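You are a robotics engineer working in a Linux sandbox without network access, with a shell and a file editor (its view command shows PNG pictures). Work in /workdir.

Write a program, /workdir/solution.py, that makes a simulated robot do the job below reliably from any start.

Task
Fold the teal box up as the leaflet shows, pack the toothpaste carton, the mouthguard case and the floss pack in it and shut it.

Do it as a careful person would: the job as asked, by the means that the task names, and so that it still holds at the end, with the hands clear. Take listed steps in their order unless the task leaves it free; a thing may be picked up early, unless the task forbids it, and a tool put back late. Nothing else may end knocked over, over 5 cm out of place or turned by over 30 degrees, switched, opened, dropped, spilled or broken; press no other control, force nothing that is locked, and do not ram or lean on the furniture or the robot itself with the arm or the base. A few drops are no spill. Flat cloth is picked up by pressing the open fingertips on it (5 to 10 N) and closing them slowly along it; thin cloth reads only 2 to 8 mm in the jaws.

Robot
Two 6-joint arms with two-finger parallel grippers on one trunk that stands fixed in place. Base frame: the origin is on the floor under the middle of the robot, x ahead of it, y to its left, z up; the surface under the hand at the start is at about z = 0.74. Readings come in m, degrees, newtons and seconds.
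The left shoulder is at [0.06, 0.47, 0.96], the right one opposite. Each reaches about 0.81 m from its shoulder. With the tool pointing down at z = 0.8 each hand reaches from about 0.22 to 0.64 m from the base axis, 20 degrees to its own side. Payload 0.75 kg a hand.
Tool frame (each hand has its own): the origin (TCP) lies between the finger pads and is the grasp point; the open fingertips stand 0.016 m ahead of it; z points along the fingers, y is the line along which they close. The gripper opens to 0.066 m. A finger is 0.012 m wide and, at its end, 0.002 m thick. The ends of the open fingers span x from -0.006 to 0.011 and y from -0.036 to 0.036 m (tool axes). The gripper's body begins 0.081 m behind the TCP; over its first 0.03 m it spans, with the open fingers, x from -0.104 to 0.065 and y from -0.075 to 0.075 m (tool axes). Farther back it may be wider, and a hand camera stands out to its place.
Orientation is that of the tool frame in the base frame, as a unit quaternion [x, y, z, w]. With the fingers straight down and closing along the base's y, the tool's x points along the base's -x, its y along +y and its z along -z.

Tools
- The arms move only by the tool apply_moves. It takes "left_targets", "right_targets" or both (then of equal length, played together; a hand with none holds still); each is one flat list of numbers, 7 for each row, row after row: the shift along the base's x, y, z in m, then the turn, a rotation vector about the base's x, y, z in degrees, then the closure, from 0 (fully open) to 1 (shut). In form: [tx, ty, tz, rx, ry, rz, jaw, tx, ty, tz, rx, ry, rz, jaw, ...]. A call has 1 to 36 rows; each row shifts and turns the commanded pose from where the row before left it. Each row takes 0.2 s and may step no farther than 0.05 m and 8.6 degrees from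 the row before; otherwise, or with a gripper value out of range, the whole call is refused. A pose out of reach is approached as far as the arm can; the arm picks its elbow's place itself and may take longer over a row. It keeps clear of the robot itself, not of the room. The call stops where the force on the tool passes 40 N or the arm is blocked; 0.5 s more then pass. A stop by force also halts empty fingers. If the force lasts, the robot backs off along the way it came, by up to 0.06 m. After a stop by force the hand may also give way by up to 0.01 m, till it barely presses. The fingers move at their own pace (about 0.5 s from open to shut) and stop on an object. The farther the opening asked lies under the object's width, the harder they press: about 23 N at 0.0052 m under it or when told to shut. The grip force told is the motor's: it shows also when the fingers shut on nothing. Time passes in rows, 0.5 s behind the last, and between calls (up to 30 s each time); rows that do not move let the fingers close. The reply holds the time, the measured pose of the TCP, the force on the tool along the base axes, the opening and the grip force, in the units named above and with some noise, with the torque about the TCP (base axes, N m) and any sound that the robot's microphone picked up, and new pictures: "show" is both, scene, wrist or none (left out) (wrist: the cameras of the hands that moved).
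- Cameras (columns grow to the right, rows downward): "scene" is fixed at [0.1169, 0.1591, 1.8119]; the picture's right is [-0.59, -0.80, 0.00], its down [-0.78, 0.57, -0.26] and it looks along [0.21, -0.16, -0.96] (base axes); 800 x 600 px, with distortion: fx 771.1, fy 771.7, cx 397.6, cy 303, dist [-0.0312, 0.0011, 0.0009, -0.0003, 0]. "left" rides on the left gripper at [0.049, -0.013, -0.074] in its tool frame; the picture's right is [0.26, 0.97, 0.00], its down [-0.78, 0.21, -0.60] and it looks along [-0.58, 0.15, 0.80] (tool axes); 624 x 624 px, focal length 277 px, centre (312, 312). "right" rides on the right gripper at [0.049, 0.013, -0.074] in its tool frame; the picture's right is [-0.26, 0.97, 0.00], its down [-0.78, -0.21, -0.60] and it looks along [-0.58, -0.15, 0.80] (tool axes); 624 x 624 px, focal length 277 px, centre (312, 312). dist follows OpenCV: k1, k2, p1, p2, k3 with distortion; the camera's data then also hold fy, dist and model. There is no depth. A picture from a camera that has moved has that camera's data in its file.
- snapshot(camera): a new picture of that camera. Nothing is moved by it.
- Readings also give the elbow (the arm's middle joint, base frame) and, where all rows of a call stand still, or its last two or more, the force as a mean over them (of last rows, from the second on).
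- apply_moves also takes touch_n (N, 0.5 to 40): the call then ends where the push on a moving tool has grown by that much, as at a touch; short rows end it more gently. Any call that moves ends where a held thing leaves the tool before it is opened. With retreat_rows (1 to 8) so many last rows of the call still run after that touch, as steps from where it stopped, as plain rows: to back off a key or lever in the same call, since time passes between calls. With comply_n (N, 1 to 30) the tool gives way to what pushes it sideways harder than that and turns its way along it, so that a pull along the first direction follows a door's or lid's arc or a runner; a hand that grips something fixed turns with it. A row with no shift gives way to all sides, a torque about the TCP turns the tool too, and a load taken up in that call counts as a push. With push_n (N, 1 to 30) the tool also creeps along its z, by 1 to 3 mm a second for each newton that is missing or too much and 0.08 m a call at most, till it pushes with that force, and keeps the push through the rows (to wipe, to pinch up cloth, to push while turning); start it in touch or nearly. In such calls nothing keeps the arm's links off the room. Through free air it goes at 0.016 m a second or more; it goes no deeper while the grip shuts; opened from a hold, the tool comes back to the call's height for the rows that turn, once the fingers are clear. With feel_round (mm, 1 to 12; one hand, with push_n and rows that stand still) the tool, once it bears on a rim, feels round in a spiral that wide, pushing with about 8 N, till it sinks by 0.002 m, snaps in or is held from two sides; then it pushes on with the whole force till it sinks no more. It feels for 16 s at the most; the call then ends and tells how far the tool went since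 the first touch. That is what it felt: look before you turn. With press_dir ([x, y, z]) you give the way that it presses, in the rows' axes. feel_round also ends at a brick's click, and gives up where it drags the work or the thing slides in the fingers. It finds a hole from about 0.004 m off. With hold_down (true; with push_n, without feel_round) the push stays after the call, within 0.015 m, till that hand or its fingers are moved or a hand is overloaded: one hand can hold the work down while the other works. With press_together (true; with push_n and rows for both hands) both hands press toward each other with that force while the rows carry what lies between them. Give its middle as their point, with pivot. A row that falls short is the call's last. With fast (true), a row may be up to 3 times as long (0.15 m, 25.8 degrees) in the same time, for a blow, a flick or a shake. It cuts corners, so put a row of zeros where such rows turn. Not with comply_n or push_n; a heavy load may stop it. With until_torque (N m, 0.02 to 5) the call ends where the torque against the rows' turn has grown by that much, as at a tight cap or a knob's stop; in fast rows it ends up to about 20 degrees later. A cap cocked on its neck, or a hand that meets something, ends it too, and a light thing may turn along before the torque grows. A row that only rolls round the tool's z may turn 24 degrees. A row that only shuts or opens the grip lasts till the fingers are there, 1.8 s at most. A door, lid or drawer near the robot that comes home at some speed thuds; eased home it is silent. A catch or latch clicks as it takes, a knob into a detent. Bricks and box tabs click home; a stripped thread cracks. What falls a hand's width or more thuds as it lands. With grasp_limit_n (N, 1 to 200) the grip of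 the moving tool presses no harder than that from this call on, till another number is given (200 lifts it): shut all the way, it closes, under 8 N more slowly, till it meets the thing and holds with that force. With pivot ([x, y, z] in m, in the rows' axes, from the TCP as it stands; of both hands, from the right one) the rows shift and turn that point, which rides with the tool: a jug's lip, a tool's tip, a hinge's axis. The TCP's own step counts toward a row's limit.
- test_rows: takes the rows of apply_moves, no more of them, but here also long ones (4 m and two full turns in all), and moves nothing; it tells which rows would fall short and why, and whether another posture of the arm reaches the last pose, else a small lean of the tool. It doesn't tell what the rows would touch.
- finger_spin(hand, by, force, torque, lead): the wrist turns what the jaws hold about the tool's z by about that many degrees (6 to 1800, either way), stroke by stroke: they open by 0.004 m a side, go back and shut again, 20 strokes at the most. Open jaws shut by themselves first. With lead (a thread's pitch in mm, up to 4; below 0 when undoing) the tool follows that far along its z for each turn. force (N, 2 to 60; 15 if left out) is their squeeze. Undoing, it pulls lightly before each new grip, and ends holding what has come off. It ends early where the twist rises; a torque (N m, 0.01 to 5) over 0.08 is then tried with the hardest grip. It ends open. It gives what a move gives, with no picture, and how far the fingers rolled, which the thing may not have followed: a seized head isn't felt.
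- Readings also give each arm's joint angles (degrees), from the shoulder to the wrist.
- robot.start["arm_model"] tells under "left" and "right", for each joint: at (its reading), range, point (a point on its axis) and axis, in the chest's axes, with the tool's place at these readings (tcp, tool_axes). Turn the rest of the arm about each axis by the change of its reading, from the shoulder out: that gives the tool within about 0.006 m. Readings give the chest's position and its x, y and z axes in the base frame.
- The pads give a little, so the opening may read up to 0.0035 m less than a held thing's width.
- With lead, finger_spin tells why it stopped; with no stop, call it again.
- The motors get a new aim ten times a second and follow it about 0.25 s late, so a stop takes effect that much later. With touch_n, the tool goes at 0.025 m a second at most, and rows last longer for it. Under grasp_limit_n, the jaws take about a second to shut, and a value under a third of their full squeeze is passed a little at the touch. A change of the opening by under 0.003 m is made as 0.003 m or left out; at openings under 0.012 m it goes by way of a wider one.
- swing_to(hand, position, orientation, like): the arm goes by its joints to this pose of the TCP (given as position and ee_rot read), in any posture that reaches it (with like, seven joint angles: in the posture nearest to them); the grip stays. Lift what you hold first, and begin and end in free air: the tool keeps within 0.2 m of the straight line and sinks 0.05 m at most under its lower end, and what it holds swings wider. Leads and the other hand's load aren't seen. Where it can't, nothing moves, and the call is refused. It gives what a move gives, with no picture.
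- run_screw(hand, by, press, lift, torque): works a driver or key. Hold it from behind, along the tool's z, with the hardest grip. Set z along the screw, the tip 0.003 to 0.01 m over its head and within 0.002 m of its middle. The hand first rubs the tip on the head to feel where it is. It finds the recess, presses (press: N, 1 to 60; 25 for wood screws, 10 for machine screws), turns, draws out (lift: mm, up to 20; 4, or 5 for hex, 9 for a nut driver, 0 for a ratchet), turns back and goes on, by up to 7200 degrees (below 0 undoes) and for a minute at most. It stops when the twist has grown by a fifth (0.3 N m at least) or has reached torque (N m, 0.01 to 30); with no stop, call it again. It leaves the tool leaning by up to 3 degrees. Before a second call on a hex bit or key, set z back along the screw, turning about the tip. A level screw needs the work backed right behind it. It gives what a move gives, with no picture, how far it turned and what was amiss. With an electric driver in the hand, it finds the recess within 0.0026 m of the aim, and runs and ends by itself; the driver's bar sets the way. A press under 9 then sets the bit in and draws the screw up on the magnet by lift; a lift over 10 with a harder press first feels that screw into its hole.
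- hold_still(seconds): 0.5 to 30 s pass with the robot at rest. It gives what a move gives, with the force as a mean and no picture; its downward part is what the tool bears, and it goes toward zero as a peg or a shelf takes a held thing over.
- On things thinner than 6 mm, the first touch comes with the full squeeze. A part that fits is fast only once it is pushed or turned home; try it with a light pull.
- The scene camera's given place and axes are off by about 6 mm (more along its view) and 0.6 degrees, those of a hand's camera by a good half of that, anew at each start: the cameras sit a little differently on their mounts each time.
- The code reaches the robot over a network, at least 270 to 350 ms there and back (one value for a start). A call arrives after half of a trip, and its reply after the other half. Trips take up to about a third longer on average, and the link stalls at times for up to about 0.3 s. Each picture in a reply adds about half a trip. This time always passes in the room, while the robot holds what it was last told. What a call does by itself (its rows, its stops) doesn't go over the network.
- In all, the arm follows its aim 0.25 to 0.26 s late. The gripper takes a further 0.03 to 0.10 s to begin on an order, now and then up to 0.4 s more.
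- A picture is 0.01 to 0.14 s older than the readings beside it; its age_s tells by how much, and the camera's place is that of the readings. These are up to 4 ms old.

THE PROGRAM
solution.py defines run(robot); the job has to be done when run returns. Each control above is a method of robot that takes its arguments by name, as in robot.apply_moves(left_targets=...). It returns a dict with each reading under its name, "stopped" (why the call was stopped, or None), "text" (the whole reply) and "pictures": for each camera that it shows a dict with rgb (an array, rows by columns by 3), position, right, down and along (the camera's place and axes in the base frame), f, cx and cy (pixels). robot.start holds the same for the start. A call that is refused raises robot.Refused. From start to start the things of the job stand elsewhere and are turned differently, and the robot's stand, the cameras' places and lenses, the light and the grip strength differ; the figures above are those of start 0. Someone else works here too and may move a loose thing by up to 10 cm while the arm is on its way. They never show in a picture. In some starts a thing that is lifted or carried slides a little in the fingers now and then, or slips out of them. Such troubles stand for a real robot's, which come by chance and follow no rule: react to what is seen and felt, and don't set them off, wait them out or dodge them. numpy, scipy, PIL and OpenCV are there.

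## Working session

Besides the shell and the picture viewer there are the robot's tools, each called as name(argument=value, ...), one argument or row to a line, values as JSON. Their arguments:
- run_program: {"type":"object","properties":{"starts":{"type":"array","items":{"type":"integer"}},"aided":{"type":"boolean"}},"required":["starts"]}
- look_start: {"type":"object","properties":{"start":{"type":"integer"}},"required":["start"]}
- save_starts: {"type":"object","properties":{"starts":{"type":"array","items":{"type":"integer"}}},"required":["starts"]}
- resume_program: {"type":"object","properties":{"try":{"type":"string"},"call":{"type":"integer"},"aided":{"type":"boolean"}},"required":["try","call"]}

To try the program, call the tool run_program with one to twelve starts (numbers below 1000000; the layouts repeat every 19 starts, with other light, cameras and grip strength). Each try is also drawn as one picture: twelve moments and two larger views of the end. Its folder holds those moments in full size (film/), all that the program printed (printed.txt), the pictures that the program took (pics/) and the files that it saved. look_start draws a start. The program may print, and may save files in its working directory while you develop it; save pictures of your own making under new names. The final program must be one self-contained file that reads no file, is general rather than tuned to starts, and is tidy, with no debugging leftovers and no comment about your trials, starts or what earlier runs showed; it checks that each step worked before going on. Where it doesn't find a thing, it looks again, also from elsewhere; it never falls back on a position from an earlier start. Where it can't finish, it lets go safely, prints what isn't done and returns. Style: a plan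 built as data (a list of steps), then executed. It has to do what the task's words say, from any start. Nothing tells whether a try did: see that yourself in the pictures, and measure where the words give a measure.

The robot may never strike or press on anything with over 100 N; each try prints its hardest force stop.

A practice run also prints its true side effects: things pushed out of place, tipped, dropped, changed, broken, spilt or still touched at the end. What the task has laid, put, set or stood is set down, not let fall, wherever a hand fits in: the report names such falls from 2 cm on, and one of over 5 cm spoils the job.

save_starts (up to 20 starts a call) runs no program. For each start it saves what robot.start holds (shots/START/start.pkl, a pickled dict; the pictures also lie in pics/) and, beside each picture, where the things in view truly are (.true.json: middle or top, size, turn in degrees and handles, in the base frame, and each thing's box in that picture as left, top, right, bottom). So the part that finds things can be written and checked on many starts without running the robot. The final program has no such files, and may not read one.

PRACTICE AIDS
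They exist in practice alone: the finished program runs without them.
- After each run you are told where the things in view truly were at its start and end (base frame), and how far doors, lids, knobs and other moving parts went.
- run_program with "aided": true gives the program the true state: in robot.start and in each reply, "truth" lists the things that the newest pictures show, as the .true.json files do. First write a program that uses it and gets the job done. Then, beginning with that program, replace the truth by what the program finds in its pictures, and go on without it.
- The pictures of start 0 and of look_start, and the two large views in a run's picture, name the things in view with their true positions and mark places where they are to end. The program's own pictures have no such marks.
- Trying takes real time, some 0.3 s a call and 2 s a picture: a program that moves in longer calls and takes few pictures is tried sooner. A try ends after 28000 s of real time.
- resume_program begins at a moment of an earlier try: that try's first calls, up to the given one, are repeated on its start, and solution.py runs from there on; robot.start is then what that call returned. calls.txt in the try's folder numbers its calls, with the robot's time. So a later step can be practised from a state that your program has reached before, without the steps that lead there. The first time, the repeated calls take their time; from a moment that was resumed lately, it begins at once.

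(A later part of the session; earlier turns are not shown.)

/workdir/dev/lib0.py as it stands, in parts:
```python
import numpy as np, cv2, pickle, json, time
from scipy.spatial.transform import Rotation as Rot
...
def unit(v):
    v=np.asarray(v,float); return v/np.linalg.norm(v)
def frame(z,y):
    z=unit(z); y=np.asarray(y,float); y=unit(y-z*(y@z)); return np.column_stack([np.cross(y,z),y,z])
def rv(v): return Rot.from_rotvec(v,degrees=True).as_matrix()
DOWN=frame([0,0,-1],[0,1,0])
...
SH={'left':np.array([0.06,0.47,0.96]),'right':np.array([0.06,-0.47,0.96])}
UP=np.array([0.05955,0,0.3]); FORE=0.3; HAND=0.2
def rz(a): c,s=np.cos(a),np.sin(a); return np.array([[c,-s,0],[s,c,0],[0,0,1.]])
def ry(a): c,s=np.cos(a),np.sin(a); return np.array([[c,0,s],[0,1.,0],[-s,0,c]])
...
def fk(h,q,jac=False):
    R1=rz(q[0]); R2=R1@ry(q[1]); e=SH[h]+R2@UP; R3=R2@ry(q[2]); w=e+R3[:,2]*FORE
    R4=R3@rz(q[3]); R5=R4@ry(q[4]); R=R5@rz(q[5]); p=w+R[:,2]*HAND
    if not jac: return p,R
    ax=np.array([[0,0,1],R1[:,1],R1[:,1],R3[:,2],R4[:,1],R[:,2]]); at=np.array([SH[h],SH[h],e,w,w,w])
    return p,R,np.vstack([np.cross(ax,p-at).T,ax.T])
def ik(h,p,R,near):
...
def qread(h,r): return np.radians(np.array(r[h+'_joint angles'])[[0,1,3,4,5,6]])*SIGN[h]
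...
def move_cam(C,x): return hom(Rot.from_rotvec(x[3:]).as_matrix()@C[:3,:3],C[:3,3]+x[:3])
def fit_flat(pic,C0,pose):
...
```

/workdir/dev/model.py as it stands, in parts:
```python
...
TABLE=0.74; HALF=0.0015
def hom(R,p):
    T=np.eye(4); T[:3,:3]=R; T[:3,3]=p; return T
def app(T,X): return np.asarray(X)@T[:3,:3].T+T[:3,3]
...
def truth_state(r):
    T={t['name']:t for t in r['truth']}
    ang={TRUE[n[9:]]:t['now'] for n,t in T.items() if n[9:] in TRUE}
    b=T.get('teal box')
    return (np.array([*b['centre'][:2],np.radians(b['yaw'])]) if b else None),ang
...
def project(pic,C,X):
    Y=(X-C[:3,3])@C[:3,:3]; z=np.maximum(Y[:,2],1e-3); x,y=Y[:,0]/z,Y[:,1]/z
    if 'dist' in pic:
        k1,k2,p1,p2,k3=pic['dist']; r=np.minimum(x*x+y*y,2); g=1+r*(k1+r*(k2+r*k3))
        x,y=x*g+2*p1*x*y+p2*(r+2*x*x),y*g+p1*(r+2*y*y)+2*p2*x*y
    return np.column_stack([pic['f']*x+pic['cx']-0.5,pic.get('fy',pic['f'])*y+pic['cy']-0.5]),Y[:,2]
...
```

View /workdir/v/a.png

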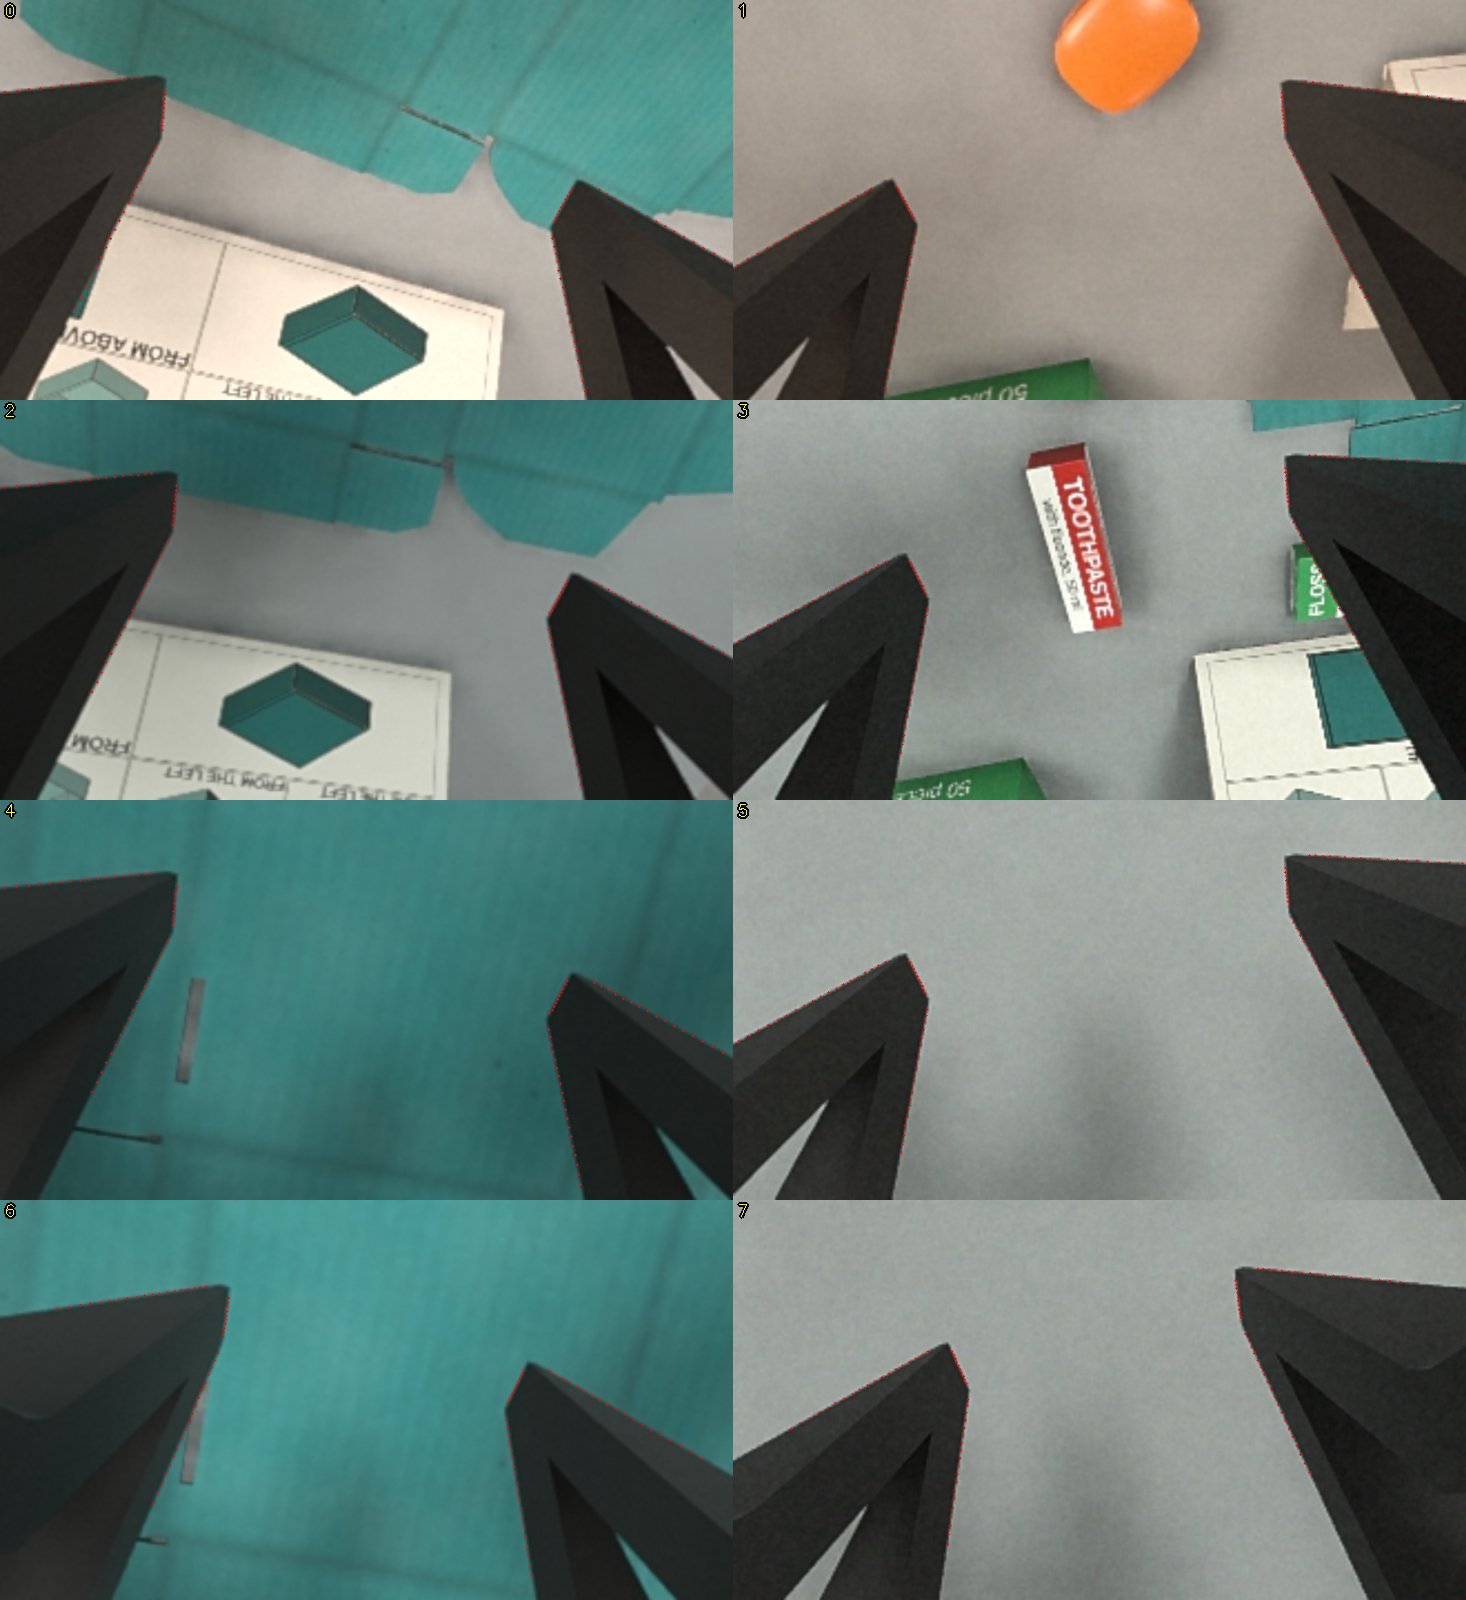

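```bash
cd /workdir/dev; cat > arm.py <<'EOF'
PLAY=np.radians([0.15,1.05,0.37,0.12,0.2,0.1])
SAG=np.radians([0,0.18,0.03,0.3,0.15,0])
TIP=np.array([0.0039,0,0.016]); OPEN=0.066
MOUNT={'left':hom(rv([-31.16,-23.97,72.43]),[0.0488,-0.0127,-0.0743]),'right':hom(rv([-25.67,-33.36,100.80]),[0.0488,0.0127,-0.0743])}
def gtau(h,q):
    p,R,J=fk(h,q,True); e=SH[h]+rz(q[0])@ry(q[1])@UP; w=p-R[:,2]*HAND
    ax=J[3:].T; at=[SH[h],SH[h],e,w,w,w]
    ms=[(0.8,SH[h]+0.7*(e-SH[h]),1),(0.75,(e+w)/2,2),(0.85,w+0.09*R[:,2]-0.015*R[:,0],5)]
    return np.array([sum(9.81*m*(ax[j][1]*(c-at[j])[0]-ax[j][0]*(c-at[j])[1]) for m,c,k in ms if j<=k) for j in range(6)])
def finger_outline(w):
    X=[];Tn=[]
    for s in(1,-1):
        for t in np.arange(2,30,1.5):
            X.append([8.72+0.207*t,s*(w/2+2.5+0.414*t),16-t]); Tn.append(np.array([0.207,s*0.414,-1])*s)
            X.append([-0.96-0.35*t,s*(w/2+0.094*t),16-t]); Tn.append(-np.array([-0.35,s*0.094,-1])*s)
        for t in np.linspace(0.15,0.85,10):
            X.append([-0.96+9.68*t,s*w/2,16]); Tn.append(np.array([1,0,0])*s)
    return np.array(X)/1000,np.array(Tn)
def fit_mount(h,pic,w):
    X,Tn=finger_outline(w*1000); grey=cv2.GaussianBlur(pic['rgb'].max(2).astype('f4'),(0,0),0.7)
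    x=np.zeros(6); sig=np.r_[[0.003]*3,[0.005]*3]
    for rng in(24,16,10,5,3):
        C=move_cam(MOUNT[h],x)
        u=project(pic,C,X)[0]; t=project(pic,C,X+Tn*1e-4)[0]-u; n=np.column_stack([t[:,1],-t[:,0]]); n/=np.linalg.norm(n,axis=1)[:,None]
        s=np.arange(-rng-3,rng+3.01,0.5); U=u[:,None]+n[:,None]*s[None,:,None]
        f=map_coordinates(grey,[U[...,1],U[...,0]],order=1)
        g=np.where(f[:,:-12]<70,f[:,8:-4]-f[:,4:-8],0); s=s[6:-6]
        k=np.argmax(g,1); i=np.arange(len(k)); kk=np.clip(k,1,len(s)-2); a,b,c=g[i,kk-1],g[i,kk],g[i,kk+1]
        d=s[k]+0.5*np.clip((a-c)/(2*(a-2*b+c)-1e-6),-0.5,0.5)
        ok=g[i,k]>15; u=(u+n*d[:,None])[ok]; n=n[ok]
        res=lambda x: np.sum((project(pic,move_cam(MOUNT[h],x),X[ok])[0]-u)*n,1)
        for it in range(4):
            r=res(x); J=np.column_stack([(res(x+1e-5*e)-r)/1e-5 for e in np.eye(6)]); wt=1/(1+(r/(rng/5))**2)
            x=x-np.linalg.solve(J.T@(J*wt[:,None])+np.diag(sig**-2),J.T@(wt*r)+x/sig**2)
    return move_cam(MOUNT[h],x),np.mean(np.abs(r)<0.5)*ok.mean()
class Arm:
    def __init__(s,h,r):
        s.h=h; s.offset=np.zeros(6); s.slack=np.zeros(6); s.mount=MOUNT[h]
        s.read(r); s.anchor(); s.jaw=float(np.clip(1-s.width/OPEN,0,1))
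    def read(s,r):
        h=s.h
        s.q=qread(h,r); q=ik(h,np.array(r[h+'_position']),Rot.from_quat(r[h+'_ee_rot']).as_matrix(),s.q)
        p,R,J=fk(h,s.q,True); d=np.array(r[h+'_position'])-p
        s.q=s.q+J[:3].T@np.linalg.solve(J[:3]@J[:3].T+1e-2*np.eye(3),d)
        s.width=r[h+'_grip_width']; s.force=np.array(r[h+'_contact_force'])
    def lead(s,q): return fk(s.h,q+s.slack-SAG*gtau(s.h,q))
    def anchor(s): s.goal=s.q.copy(); s.aim=s.lead(s.q)
    def pose(s,q=None):
        p,R=fk(s.h,(s.q if q is None else q)+s.offset); return p+R@TIP,R
    def camera(s):
        p,R=fk(s.h,s.q+s.offset); return hom(R,p)@s.mount
    def rows(s,path,step,turn):
        p,R=s.pose(s.goal); out=[]
        for w in path:
            q,Q=np.asarray(w[0],float),w[1]; s.jaw=s.jaw if len(w)<3 or w[2] is None else w[2]
            st=w[3] if len(w)>3 else step
            v=Rot.from_matrix(Q@R.T).as_rotvec(degrees=True)
            n=int(max(1,np.ceil(np.linalg.norm(q-p)/st),np.ceil(np.linalg.norm(v)/turn)))
            for f in np.arange(1,n+1)/n:
                Rk=rv(v*f)@R; j=ik(s.h,p+(q-p)*f-Rk@TIP,Rk,s.goal+s.offset)-s.offset
                s.slack=np.clip(s.slack+10*(j-s.goal),-PLAY,PLAY); s.goal=j
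                a=s.lead(j); d=a[0]-s.aim[0]; t=Rot.from_matrix(a[1]@s.aim[1].T).as_rotvec(degrees=True); s.aim=a
                m=int(max(1,np.ceil(np.linalg.norm(d)/0.0495),np.ceil(np.linalg.norm(t)/8.5)))
                out+=[[*(d/m),*(t/m),s.jaw]]*m
            p,R=q,Q
        return out
class Rig:
    def __init__(s,robot):
        s.r=robot; s.last=robot.start; s.log=[]; s.arm={h:Arm(h,robot.start) for h in('left','right')}
        s.L,s.R=s.arm['left'],s.arm['right']; s.ang={}; s.tpose=None; s.rec('start',robot.start)
    def rec(s,tag,r):
        if 'left_position' in r:
            s.last=r
            for a in s.arm.values(): a.read(r)
        if r.get('truth'):
            p,a=truth_state(r); s.ang.update(a); s.tpose=p if p is not None else s.tpose
        s.log.append((tag,r,{h:copy.deepcopy(a.__dict__) for h,a in s.arm.items()}))
    def save(s): pickle.dump(s.log,open('log.pkl','wb'))
    def go(s,tag='',step=0.03,turn=6,show='none',left=None,right=None,free=True,**kw):
        rows={h:s.arm[h].rows(pa,step,turn) for h,pa in(('left',left),('right',right)) if pa}
        n=max(len(v) for v in rows.values())
        for h in rows: rows[h]+=[[0]*6+[s.arm[h].jaw]]*(n-len(rows[h]))
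        for i in range(0,n,36):
            a={h+'_targets':[float(x) for r in v[i:i+36] for x in r] for h,v in rows.items()}
            if show!='none' and i+36>=n: a['show']=show
            r=s.r.apply_moves(**a,**kw); s.rec(tag,r)
            if r['stopped']: print('STOP',tag,r['stopped']); free=True; break
        for h in rows:
            a=s.arm[h]; p,R=a.pose(); g,G=a.pose(a.goal)
            print(f"{tag:10s} {h[0]} t={r['time_s']:.0f} tip={(p*1000).round(1)} err={((p-g)*1000).round(1)} rot={np.degrees(Rot.from_matrix(R@G.T).magnitude()):.1f} F={a.force} w={a.width} q={np.degrees(a.q).round().astype(int)}"+(' '+r['text'].split('sound')[1].split('\n')[0] if 'sound' in r['text'] else ''))
            if free: a.anchor()
        if r.get('truth'): s.state()
        return r
    def state(s):
        t=[t for t in s.log[-1][1].get('truth',[]) if t['name']=='teal box']
        print('      ',(t[0]['centre'],t[0]['yaw'],t[0]['tilt']) if t else '',{k:round(v) for k,v in s.ang.items() if abs(v)>0.6})
    def snap(s,cam,tag=''):
        r=s.r.snapshot(camera=cam); s.rec(tag,r); return r['pictures'][cam]
    def calib(s,h,pic):
        a=s.arm[h]; a.mount,ok=fit_mount(h,pic,a.width); print('mount',h,((a.mount-MOUNT[h])[:3,3]*1000).round(1),round(ok,2))
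    def look_flat(s,h,pic,pose):
        a=s.arm[h]; C,x,n,e,cov=fit_flat(pic,a.camera(),pose); T=C@np.linalg.inv(a.mount)
        old=a.pose()[0]
        a.offset=ik(h,T[:3,3],T[:3,:3],a.q)-a.q
        print('look',h,n,round(e,2),'tip shift',((a.pose()[0]-old)*1000).round(1),'offset',np.degrees(a.offset).round(1))
def lean(x,y): return unit([-np.tan(np.radians(x)),-np.tan(np.radians(y)),-1])
class BoxFrame:
    def __init__(s,pose): s.T=hom(rz(pose[2]),[pose[0],pose[1],TABLE])
    def __call__(s,p,R,*more): return (app(s.T,np.array(p,float)/1000),s.T[:3,:3]@R,*more)
EOF
sed -i 's/^import numpy as np, cv2, pickle, json, time$/import numpy as np, cv2, pickle, json, time, copy/' base0.py
cat > p5.py <<'EOF'
def run(robot):
    b=Rig(robot)
    try:
        pose=b.tpose; B=BoxFrame(pose)
        for h in('left','right'): b.calib(h,robot.start['pictures'][h])
        RL=frame(lean(0,30),[0,1,0]); RR=frame(lean(10,-28),[1,0,0])
        r=b.go('over',left=[B([0,60,110],RL,0)],right=[B([150,-20,110],RR,0)],show='wrist')
        for h in('left','right'): b.look_flat(h,r['pictures'][h],pose)
        r=b.go('near',left=[B([0,60,40],RL,1)],right=[B([150,-20,40],RR,1)],show='wrist')
        for h in('left','right'): b.look_flat(h,r['pictures'][h],pose)
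        b.go('near',left=[B([0,60,12],RL,1)],right=[B([150,-20,12],RR,1)],step=0.01)
        b.go('hold',left=[B([0,60,-3],RL,1)],right=[B([150,-20,1],RR,1)],step=0.004,free=False,show='wrist')
        def arc(a,r=53,y=-20): return B([86.5+r*np.cos(np.radians(a)),y,1.5+r*np.sin(np.radians(a))],RR)
        b.go('edge',right=[B([138,-20,1],RR)],step=0.003,free=False,show='both')
        for a in(5,10,20,35):
            b.go(f'a{a}',right=[arc(a,50-min(a,20)/2)],step=0.003,free=False,show='both')
    finally:
        b.save()
EOF
cat base0.py kin.py model.py fit0.py arm.py > lib0.py; cat lib0.py p5.py > ../solution.py; python3 -c "
from lib0 import *
r=pickle.load(open('../shots/17/start.pkl','rb')); a=Arm('left',r); print(a.pose(),a.aim,gtau('left',a.q), fit_mount('left',r['pictures']['left'],0.066)); print(np.array(a.rows([([0.3,0.1,0.8],DOWN)],0.03,6)))"
```

```text
(array([0.346 , 0.0527, 0.9739]), array([[-1.    ,  0.002 , -0.0084],
       [ 0.0019,  0.9999,  0.0119],
       [ 0.0084,  0.0119, -0.9999]])) (array([0.3498, 0.053 , 1.0035]), array([[-1.    ,  0.002 ,  0.0079],
       [ 0.0019,  0.9999, -0.0105],
       [-0.0079, -0.0105, -0.9999]])) [ 0.      8.1436  3.6643 -0.1025  0.0606  0.0015] (array([[ 0.2586, -0.7751, -0.5765,  0.0468],
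       [ 0.966 ,  0.2068,  0.1552, -0.0117],
       [-0.0011, -0.597 ,  0.8022, -0.0705],
       [ 0.    ,  0.    ,  0.    ,  1.    ]]), np.float64(0.9895833333333334))
[[-0.0079  0.0063 -0.0182 -0.8061 -0.5281 -0.0366  0.    ]
 [-0.0061  0.006  -0.0255 -0.0817 -0.0353  0.016   0.    ]
 [-0.0061  0.006  -0.0254 -0.0807 -0.0423  0.0165  0.    ]
 [-0.0061  0.0061 -0.0254 -0.0792 -0.0495  0.0148  0.    ]
 [-0.0076  0.0084 -0.0408  1.5189  1.0063  0.0106  0.    ]
 [-0.0067  0.0071 -0.0264  0.0814  0.029   0.003   0.    ]
 [-0.0065  0.0069 -0.0249 -0.0672 -0.0808 -0.0083  0.    ]]
```

run_program(
  starts=[17],
  aided=true,
)

```text
start 17: the program ran to its end; ended at 20 s after 9 calls; force stops 0; side effects: wj kit is still touched; picture: runs/006_start17/film.png
truly, at the start (base frame, m): teal box middle [0.3, 0.05, 0.741], turned 7.0 degrees; toothpaste carton middle [0.227, -0.228, 0.753], turned 95.0 degrees; teal box inside top [0.3, 0.051, 0.743], turned 7.0 degrees; mouthguard case middle [0.385, -0.273, 0.752], turned -102.0 degrees; floss pack middle [0.417, -0.183, 0.75], turned -33.0 degrees; teal box right side middle [0.412, 0.064, 0.741], turned to -0.0 degrees (shut 90.0, open 0.0); teal box front wall middle [0.313, -0.053, 0.741], turned to -0.0 degrees (shut 90.0, open 0.0); teal box right front ear middle [0.425, -0.038, 0.741], turned to -0.0 degrees (shut 90.0, open 0.0); teal box back wall middle [0.287, 0.152, 0.741], turned to -0.0 degrees (shut 90.0, open 0.0); teal box right back ear middle [0.399, 0.166, 0.741], turned to 0.0 degrees (shut 90.0, open 0.0); teal box wall top middle [0.317, -0.082, 0.741], turned to -0.0 degrees (shut 90.0, open 0.0); teal box left side middle [0.188, 0.035, 0.741], turned to -0.0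 degrees (shut 90.0, open 0.0); teal box inner wall middle [0.321, -0.112, 0.741], turned to -0.0 degrees (shut 90.0, open 0.0); teal box left front ear middle [0.201, -0.066, 0.741], turned to -0.0 degrees (shut 90.0, open 0.0); teal box left back ear middle [0.175, 0.137, 0.741], turned to 0.0 degrees (shut 90.0, open 0.0); teal box lid middle [0.275, 0.249, 0.741], turned to 0.0 degrees (shut 90.0, open 0.0)
truly, at the end (base frame, m): teal box middle [0.303, 0.046, 0.741], turned 7.0 degrees; toothpaste carton middle [0.227, -0.228, 0.753], turned 95.0 degrees; teal box inside top [0.303, 0.047, 0.743], turned 7.0 degrees; mouthguard case middle [0.385, -0.273, 0.752], turned -102.0 degrees; floss pack middle [0.417, -0.183, 0.75], turned -33.0 degrees; teal box back wall middle [0.29, 0.148, 0.742], turned to 0.0 degrees (shut 90.0, open 0.0); teal box right side middle [0.416, 0.06, 0.742], turned to 0.0 degrees (shut 90.0, open 0.0); teal box right front ear middle [0.429, -0.042, 0.742], turned to 0.0 degrees (shut 90.0, open 0.0); teal box right back ear middle [0.402, 0.162, 0.742], turned to 0.0 degrees (shut 90.0, open 0.0); teal box left back ear middle [0.178, 0.133, 0.742], turned to 0.0 degrees (shut 90.0, open 0.0); teal box lid middle [0.278, 0.245, 0.742], turned to -0.0 degrees (shut 90.0, open 0.0); teal box left side middle [0.191, 0.031, 0.742], turned to 0.0 degrees (shut 90.0, open 0.0); teal box front wall middle [0.317, -0.057, 0.742], turned to -0.0 degrees (shut 90.0, open 0.0); teal box wall top middle [0.32, -0.086, 0.742], turned to 0.0 degrees (shut 90.0, open 0.0); teal box right lid wing middle [0.379, 0.262, 0.742], turned to 0.0 degrees (shut 90.0, open 0.0); teal box left lid wing middle [0.176, 0.236, 0.742], turned to 0.0 degrees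 (shut 90.0, open 0.0)
truly, parts that move: teal box right side turns from 90 (shut) to 0 (open) degrees: -0 at the start, -0 to -0 on the way, 0 at the end; teal box front wall turns from 90 (shut) to 0 (open) degrees: -0 at the start, -0 to -0 on the way, -0 at the end; teal box right front ear turns from 90 (shut) to 0 (open) degrees: -0 at the start, -0 to -0 on the way, 0 at the end; teal box back wall turns from 90 (shut) to 0 (open) degrees: -0 at the start, -0 to -0 on the way, 0 at the end; teal box right back ear turns from 90 (shut) to 0 (open) degrees: 0 at the start, 0 to 0 on the way, 0 at the end; teal box wall top turns from 90 (shut) to 0 (open) degrees: -0 at the start, -0 to -0 on the way, 0 at the end; teal box left side turns from 90 (shut) to 0 (open) degrees: -0 at the start, -0 to -0 on the way, 0 at the end; teal box inner wall turns from 90 (shut) to 0 (open) degrees: -0 at the start, -0 to -0 on the way, -0 at the end
mount left [-2.   1.   3.8] 0.99
mount right [ 1.2  2.5 -1.7] 1.0
over       l t=4 tip=[293.  109.4 847.3] err=[ 0.3 -0.2 -2.7] rot=0.5 F=[ 7.3 -8.8 -4. ] w=0.066 q=[-48  12 121 -39  27 -23]
over       r t=4 tip=[448.2  43.1 850.7] err=[ 0.3 -2.   1.3] rot=0.5 F=[-11.   -9.4   1.9] w=0.066 q=[ 44  69  16  27  86 125]
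       ([0.3, 0.05, 0.741], 7.0, 0) {}
look left 130 0.08 tip shift [3.5 0.6 2.8] offset [ 0.2 -0.5  0.4 -0.4 -0.9 -0.6]
look right 165 0.19 tip shift [ 2.  -4.5  0.7] offset [-0.7 -1.4  2.9  1.1 -0.8  0.5]
near       l t=6 tip=[294.2 111.9 802. ] err=[ 1.6  2.3 22. ] rot=0.8 F=[ 2.2 -0.6  5.6] w=0.0 q=[-49  19 123 -52  21  -8]
near       r t=6 tip=[450.7  43.4 813.8] err=[-0.6 -5.  33.8] rot=1.1 F=[-13.5 -12.5   2.8] w=0.0 q=[ 44  71  19  28  81 122]
       ([0.3, 0.05, 0.741], 7.0, 0) {}
look left 60 0.13 tip shift [ 1.5  1.8 -0.5] offset [ 0.7 -0.4  0.4 -0.9 -0.6  0.5]
look right 70 0.11 tip shift [-2.6  1.7  2.1] offset [-0.3  3.6 -7.7  0.1  4.8  4. ]
near       l t=8 tip=[291.8 108.3 752.9] err=[-0.9 -1.3  0.9] rot=0.4 F=[-4.4  7.5  6. ] w=0.0 q=[-49  27 123 -76  17  17]
near       r t=8 tip=[450.7  48.7 778.4] err=[-0.4  0.5 26.4] rot=0.5 F=[7.9 5.5 2.2] w=0.0 q=[ 44  71  27  28  72 117]
       ([0.3, 0.05, 0.741], 7.0, 0) {}
hold       l t=10 tip=[294.7 105.5 744.2] err=[ 2.  -4.1  7.2] rot=1.0 F=[-8.3  8.3 17.5] w=0.0 q=[-49  29 123 -84  17  24]
hold       r t=10 tip=[448.4  48.6 761.7] err=[-2.4  0.7 20.7] rot=0.6 F=[10.3  9.3  0.8] w=0.0 q=[ 44  71  31  29  70 115]
       ([0.302, 0.047, 0.741], 7.0, 0) {}
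edge       r t=12 tip=[435.   44.4 757.6] err=[-4.4 -2.6 16.6] rot=0.7 F=[22.2 22.  -7.3] w=0.0 q=[ 45  65  43  30  64 113]
       ([0.303, 0.046, 0.741], 7.0, 0) {}
a5         r t=14 tip=[430.7  44.  762.3] err=[-4.6 -2.4 16.7] rot=0.8 F=[22.9 20.7 -7. ] w=0.0 q=[ 45  63  46  30  63 112]
       ([0.303, 0.046, 0.741], 7.0, 0) {}
a10        r t=15 tip=[428.2  43.  765.9] err=[-4.1 -3.1 16.6] rot=0.6 F=[21.2 19.3 -7.5] w=0.0 q=[ 45  62  48  30  62 112]
       ([0.303, 0.046, 0.741], 7.0, 0) {}
a20        r t=17 tip=[420.7  42.4 771.6] err=[-4.9 -2.8 16.4] rot=0.7 F=[19.6 19.5 -6.9] w=0.0 q=[ 46  59  52  31  61 111]
       ([0.303, 0.046, 0.741], 7.0, 0) {}
a35        r t=19 tip=[416.2  42.2 782.2] err=[-4.6 -2.5 17.7] rot=0.5 F=[18.8 18.3 -7.7] w=0.0 q=[ 46  57  54  30  61 112]
       ([0.303, 0.046, 0.741], 7.0, 0) {}
```

```bash
cd /workdir; ls; ls dev runs; cat dev/base0.py dev/kin.py dev/model.py
```

```text
dev
pics
runs
shots
solution.py
start0
v
dev:
arm.py
base0.py
cal1.py
cal2.py
cal3.py
cal4.py
cal_004_start17.pkl
fing.py
fing2.py
fit0.py
kin.py
lib0.py
model.py
mont.py
p1.py
p2.py
p3.py
p4.py
p5.py
rect0.py

runs:
002_start14
003_start1
004_start17
004_start21
005_start1
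006_start17
import numpy as np, cv2, pickle, json, time, copy
from scipy.spatial.transform import Rotation as Rot
np.set_printoptions(precision=4, suppress=True, linewidth=200)
def unit(v):
    v=np.asarray(v,float); return v/np.linalg.norm(v)
def frame(z,y):
    z=unit(z); y=np.asarray(y,float); y=unit(y-z*(y@z)); return np.column_stack([np.cross(y,z),y,z])
def rv(v): return Rot.from_rotvec(v,degrees=True).as_matrix()
DOWN=frame([0,0,-1],[0,1,0])
CAM={'left':(np.array([0.049,-0.013,-0.074]),np.array([[0.26,0.97,0],[-0.78,0.21,-0.6],[-0.58,0.15,0.8]]).T),
     'right':(np.array([0.049,0.013,-0.074]),np.array([[-0.26,0.97,0],[-0.78,-0.21,-0.6],[-0.58,-0.15,0.8]]).T)}
class Bot:
    def __init__(s,robot):
        s.r=robot; s.last=robot.start; s.log=[]
        s.cmd={h:s.meas(h) for h in('left','right')}
        s.jaw={h:1-robot.start[h+'_grip_width']/0.066 for h in('left','right')}
        s.jaw={h:float(np.clip(v,0,1)) for h,v in s.jaw.items()}
        s.rec('start',robot.start)
    def meas(s,h):
        return np.array(s.last[h+'_position']),Rot.from_quat(s.last[h+'_ee_rot']).as_matrix()
    def rec(s,tag,r):
        s.log.append((tag,r,{h:(p.copy(),R.copy()) for h,(p,R) in s.cmd.items()}))
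        if 'left_position' in r: s.last=r
    def save(s):
        pickle.dump(s.log,open('log.pkl','wb'))
    def rows(s,h,path,step,turn):
        p,R=s.cmd[h]; out=[]
        for (q,Q,j) in path:
            q=np.asarray(q,float)
            w=Rot.from_matrix(Q@R.T).as_rotvec(degrees=True)
            n=int(max(1,np.ceil(np.linalg.norm(q-p)/step),np.ceil(np.linalg.norm(w)/turn)))
            j=s.jaw[h] if j is None else j
            s.jaw[h]=j
            out+=[[*((q-p)/n),*(w/n),j]]*n
            p,R=q,Q
        s.cmd[h]=(p,R)
        return out
    def go(s,tag='',step=0.04,turn=8,show='none',left=None,right=None,**kw):
        rows={h:s.rows(h,pa,step,turn) for h,pa in(('left',left),('right',right)) if pa}
        n=max(len(v) for v in rows.values())
        for h in rows: rows[h]+=[[0]*6+[s.jaw[h]]]*(n-len(rows[h]))
        for i in range(0,n,36):
            a={h+'_targets':[float(x) for r in v[i:i+36] for x in r] for h,v in rows.items()}
            if show!='none' and i+36>=n: a['show']=show
            r=s.r.apply_moves(**a,**kw)
            s.rec(tag,r)
            if r['stopped']: print('STOP',tag,r['stopped']); break
        for h in rows: s.tell(tag,h)
        return r
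    def tell(s,tag,h):
        p,R=s.meas(h)
        print(f"{tag:14s} {h:5s} t={s.last['time_s']:.1f} p={p} err={(p-s.cmd[h][0])*1000} rot={Rot.from_matrix(R@s.cmd[h][1].T).as_rotvec(degrees=True).round(1)} F={s.last[h+'_contact_force']} w={s.last[h+'_grip_width']} q={s.last[h+'_joint angles']}")
    def snap(s,cam,tag=''):
        r=s.r.snapshot(camera=cam); s.rec(tag,r); return r
def camlook(h,pos,along,down):
    z=unit(along); y=np.asarray(down,float); y=unit(y-z*(y@z)); Rc=np.column_stack([np.cross(y,z),y,z])
    C=Rot.from_matrix(CAM[h][1]).as_matrix()
    R=Rc@C.T
    return np.asarray(pos)-R@CAM[h][0],R,None
SIGN={'left':np.array([-1,1,1,-1,1,-1]),'right':np.ones(6)}
SH={'left':np.array([0.06,0.47,0.96]),'right':np.array([0.06,-0.47,0.96])}
UP=np.array([0.05955,0,0.3]); FORE=0.3; HAND=0.2
def rz(a): c,s=np.cos(a),np.sin(a); return np.array([[c,-s,0],[s,c,0],[0,0,1.]])
def ry(a): c,s=np.cos(a),np.sin(a); return np.array([[c,0,s],[0,1.,0],[-s,0,c]])
def rx(a): c,s=np.cos(a),np.sin(a); return np.array([[1.,0,0],[0,c,-s],[0,s,c]])
def fk(h,q,jac=False):
    R1=rz(q[0]); R2=R1@ry(q[1]); e=SH[h]+R2@UP; R3=R2@ry(q[2]); w=e+R3[:,2]*FORE
    R4=R3@rz(q[3]); R5=R4@ry(q[4]); R=R5@rz(q[5]); p=w+R[:,2]*HAND
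    if not jac: return p,R
    ax=np.array([[0,0,1],R1[:,1],R1[:,1],R3[:,2],R4[:,1],R[:,2]]); at=np.array([SH[h],SH[h],e,w,w,w])
    return p,R,np.vstack([np.cross(ax,p-at).T,ax.T])
def ik(h,p,R,near):
    w=p-R[:,2]*HAND-SH[h]; q1=np.arctan2(w[1],w[0]); r=np.hypot(w[0],w[1]); d=np.hypot(r,w[2]); L=np.linalg.norm(UP); off=np.arctan2(UP[0],UP[2])
    c=(d*d-L*L-FORE**2)/(2*L*FORE)
    b=np.arccos(np.clip(c,-1,1)); a=np.arctan2(r,w[2])-np.arctan2(FORE*np.sin(b),L+FORE*np.cos(b))
    q2=a-off; q3=b+off
    M=(rz(q1)@ry(q2+q3)).T@R; best=None
    for s in(1,-1):
        q=np.array([q1,q2,q3,np.arctan2(s*M[1,2],s*M[0,2]),s*np.arccos(np.clip(M[2,2],-1,1)),np.arctan2(s*M[2,1],-s*M[2,0])])
        q[[3,5]]+=2*np.pi*np.round((near[[3,5]]-q[[3,5]])/(2*np.pi))
        if best is None or np.abs(q-near).sum()<np.abs(best-near).sum(): best=q
    return best
def qread(h,r): return np.radians(np.array(r[h+'_joint angles'])[[0,1,3,4,5,6]])*SIGN[h]
def mirror(poly): return [(-x,y) for x,y in poly[::-1]]
def flip(poly): return [(x,-y) for x,y in poly[::-1]]
def both(half): return half+mirror(half)
_EAR=[(88.6,73.3),(137.6,73.3),(137.6,112.4),(127.8,132.4),(89.6,132.4)]
_SIDE=[(86.5,-73.3),(139.5,-73.3),(139.5,73.3),(86.5,73.3)]
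_WING=[(82.2,134.7),(89.8,137.1),(99.6,142.5),(108.9,153),(118.3,167.4),(127.4,185.2),(127.4,249.2),(82.2,266.1)]
# name: parent, point on the crease, crease axis, outline (mm, flat blank)
PANELS={
 'floor':(None,None,None,both([(86.5,-76.5),(86.5,76.5)])),
 'near':('floor',(-86.5,0),(0,1),mirror(_SIDE)),
 'far':('floor',(86.5,0),(0,-1),_SIDE),
 'near front ear':('near',(0,-73.3),(-1,0),flip(mirror(_EAR))),
 'far front ear':('far',(0,-73.3),(-1,0),flip(_EAR)),
 'near back ear':('near',(0,73.3),(1,0),mirror(_EAR)),
 'far back ear':('far',(0,73.3),(1,0),_EAR),
 'front':('floor',(0,-76.5),(-1,0),both([(86.5,-129.6),(86.5,-76.5)])),
 'top':('front',(0,-129.6),(-1,0),both([(83.5,-136.4),(83.5,-129.6)])),
 'inner':('top',(0,-136.4),(-1,0),both([(81,-186.7),(83.5,-136.4)])),
 'back':('floor',(0,76.5),(1,0),both([(86.5,76.5),(86.5,129.6)])),
 'lid':('back',(0,129.6),(1,0),both([(82.2,129.6),(82.2,273.1)])),
 'near wing':('lid',(-82.2,0),(0,1),mirror(_WING)),
 'far wing':('lid',(82.2,0),(0,-1),_WING),
 'flap':('lid',(0,273.1),(1,0),both([(77,273.1),(65.3,318.6)]))}
NAMES=list(PANELS)
TRUE={'left side':'near','right side':'far','left front ear':'near front ear','right front ear':'far front ear','left back ear':'near back ear','right back ear':'far back ear','front wall':'front','wall top':'top','inner wall':'inner','back wall':'back','lid':'lid','left lid wing':'near wing','right lid wing':'far wing','lid flap':'flap'}
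TABLE=0.74; HALF=0.0015
def hom(R,p):
    T=np.eye(4); T[:3,:3]=R; T[:3,3]=p; return T
def app(T,X): return np.asarray(X)@T[:3,:3].T+T[:3,3]
def flat(xy,z=0.0):
    xy=np.atleast_2d(np.asarray(xy,float))/1000
    return np.column_stack([xy,np.full(len(xy),z)])
def frames(pose,ang):
    """pose: x, y, yaw; ang: name -> degrees"""
    T={'floor':hom(rz(pose[2]),[pose[0],pose[1],TABLE+HALF])}
    for n in NAMES[1:]:
        par,at,ax,_=PANELS[n]; R=rv(np.array([*ax,0.])*ang.get(n,0)); a=flat(at)[0]
        T[n]=T[par]@hom(R,a-R@a)
    return T
def truth_state(r):
    T={t['name']:t for t in r['truth']}
    ang={TRUE[n[9:]]:t['now'] for n,t in T.items() if n[9:] in TRUE}
    b=T.get('teal box')
    return (np.array([*b['centre'][:2],np.radians(b['yaw'])]) if b else None),ang
def cam_of(pic): return hom(np.linalg.qr(np.eye(3))[0]@Rot.from_matrix(np.column_stack([pic['right'],pic['down'],pic['along']])).as_matrix(),pic['position'])
def project(pic,C,X):
    Y=(X-C[:3,3])@C[:3,:3]; z=np.maximum(Y[:,2],1e-3); x,y=Y[:,0]/z,Y[:,1]/z
    if 'dist' in pic:
        k1,k2,p1,p2,k3=pic['dist']; r=np.minimum(x*x+y*y,2); g=1+r*(k1+r*(k2+r*k3))
        x,y=x*g+2*p1*x*y+p2*(r+2*x*x),y*g+p1*(r+2*y*y)+2*p2*x*y
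    return np.column_stack([pic['f']*x+pic['cx']-0.5,pic.get('fy',pic['f'])*y+pic['cy']-0.5]),Y[:,2]
def draw(pic,C,T,im=None,col=(0,0,255),s=1):
    if im is None: im=cv2.resize(pic['rgb'][...,::-1].copy(),None,fx=s,fy=s,interpolation=cv2.INTER_CUBIC)
    for n in NAMES:
        side=np.sign((C[:3,3]-T[n][:3,3])@T[n][:3,2])
        u,z=project(pic,C,app(T[n],flat(PANELS[n][3],side*HALF)))
        for i in range(len(u)):
            if z[i]>0.01 and z[i-1]>0.01: cv2.line(im,*[tuple(np.int32(((v+0.5)*s-0.5)*16)) for v in(u[i],u[i-1])],col,1,cv2.LINE_AA,4)
    return im
```

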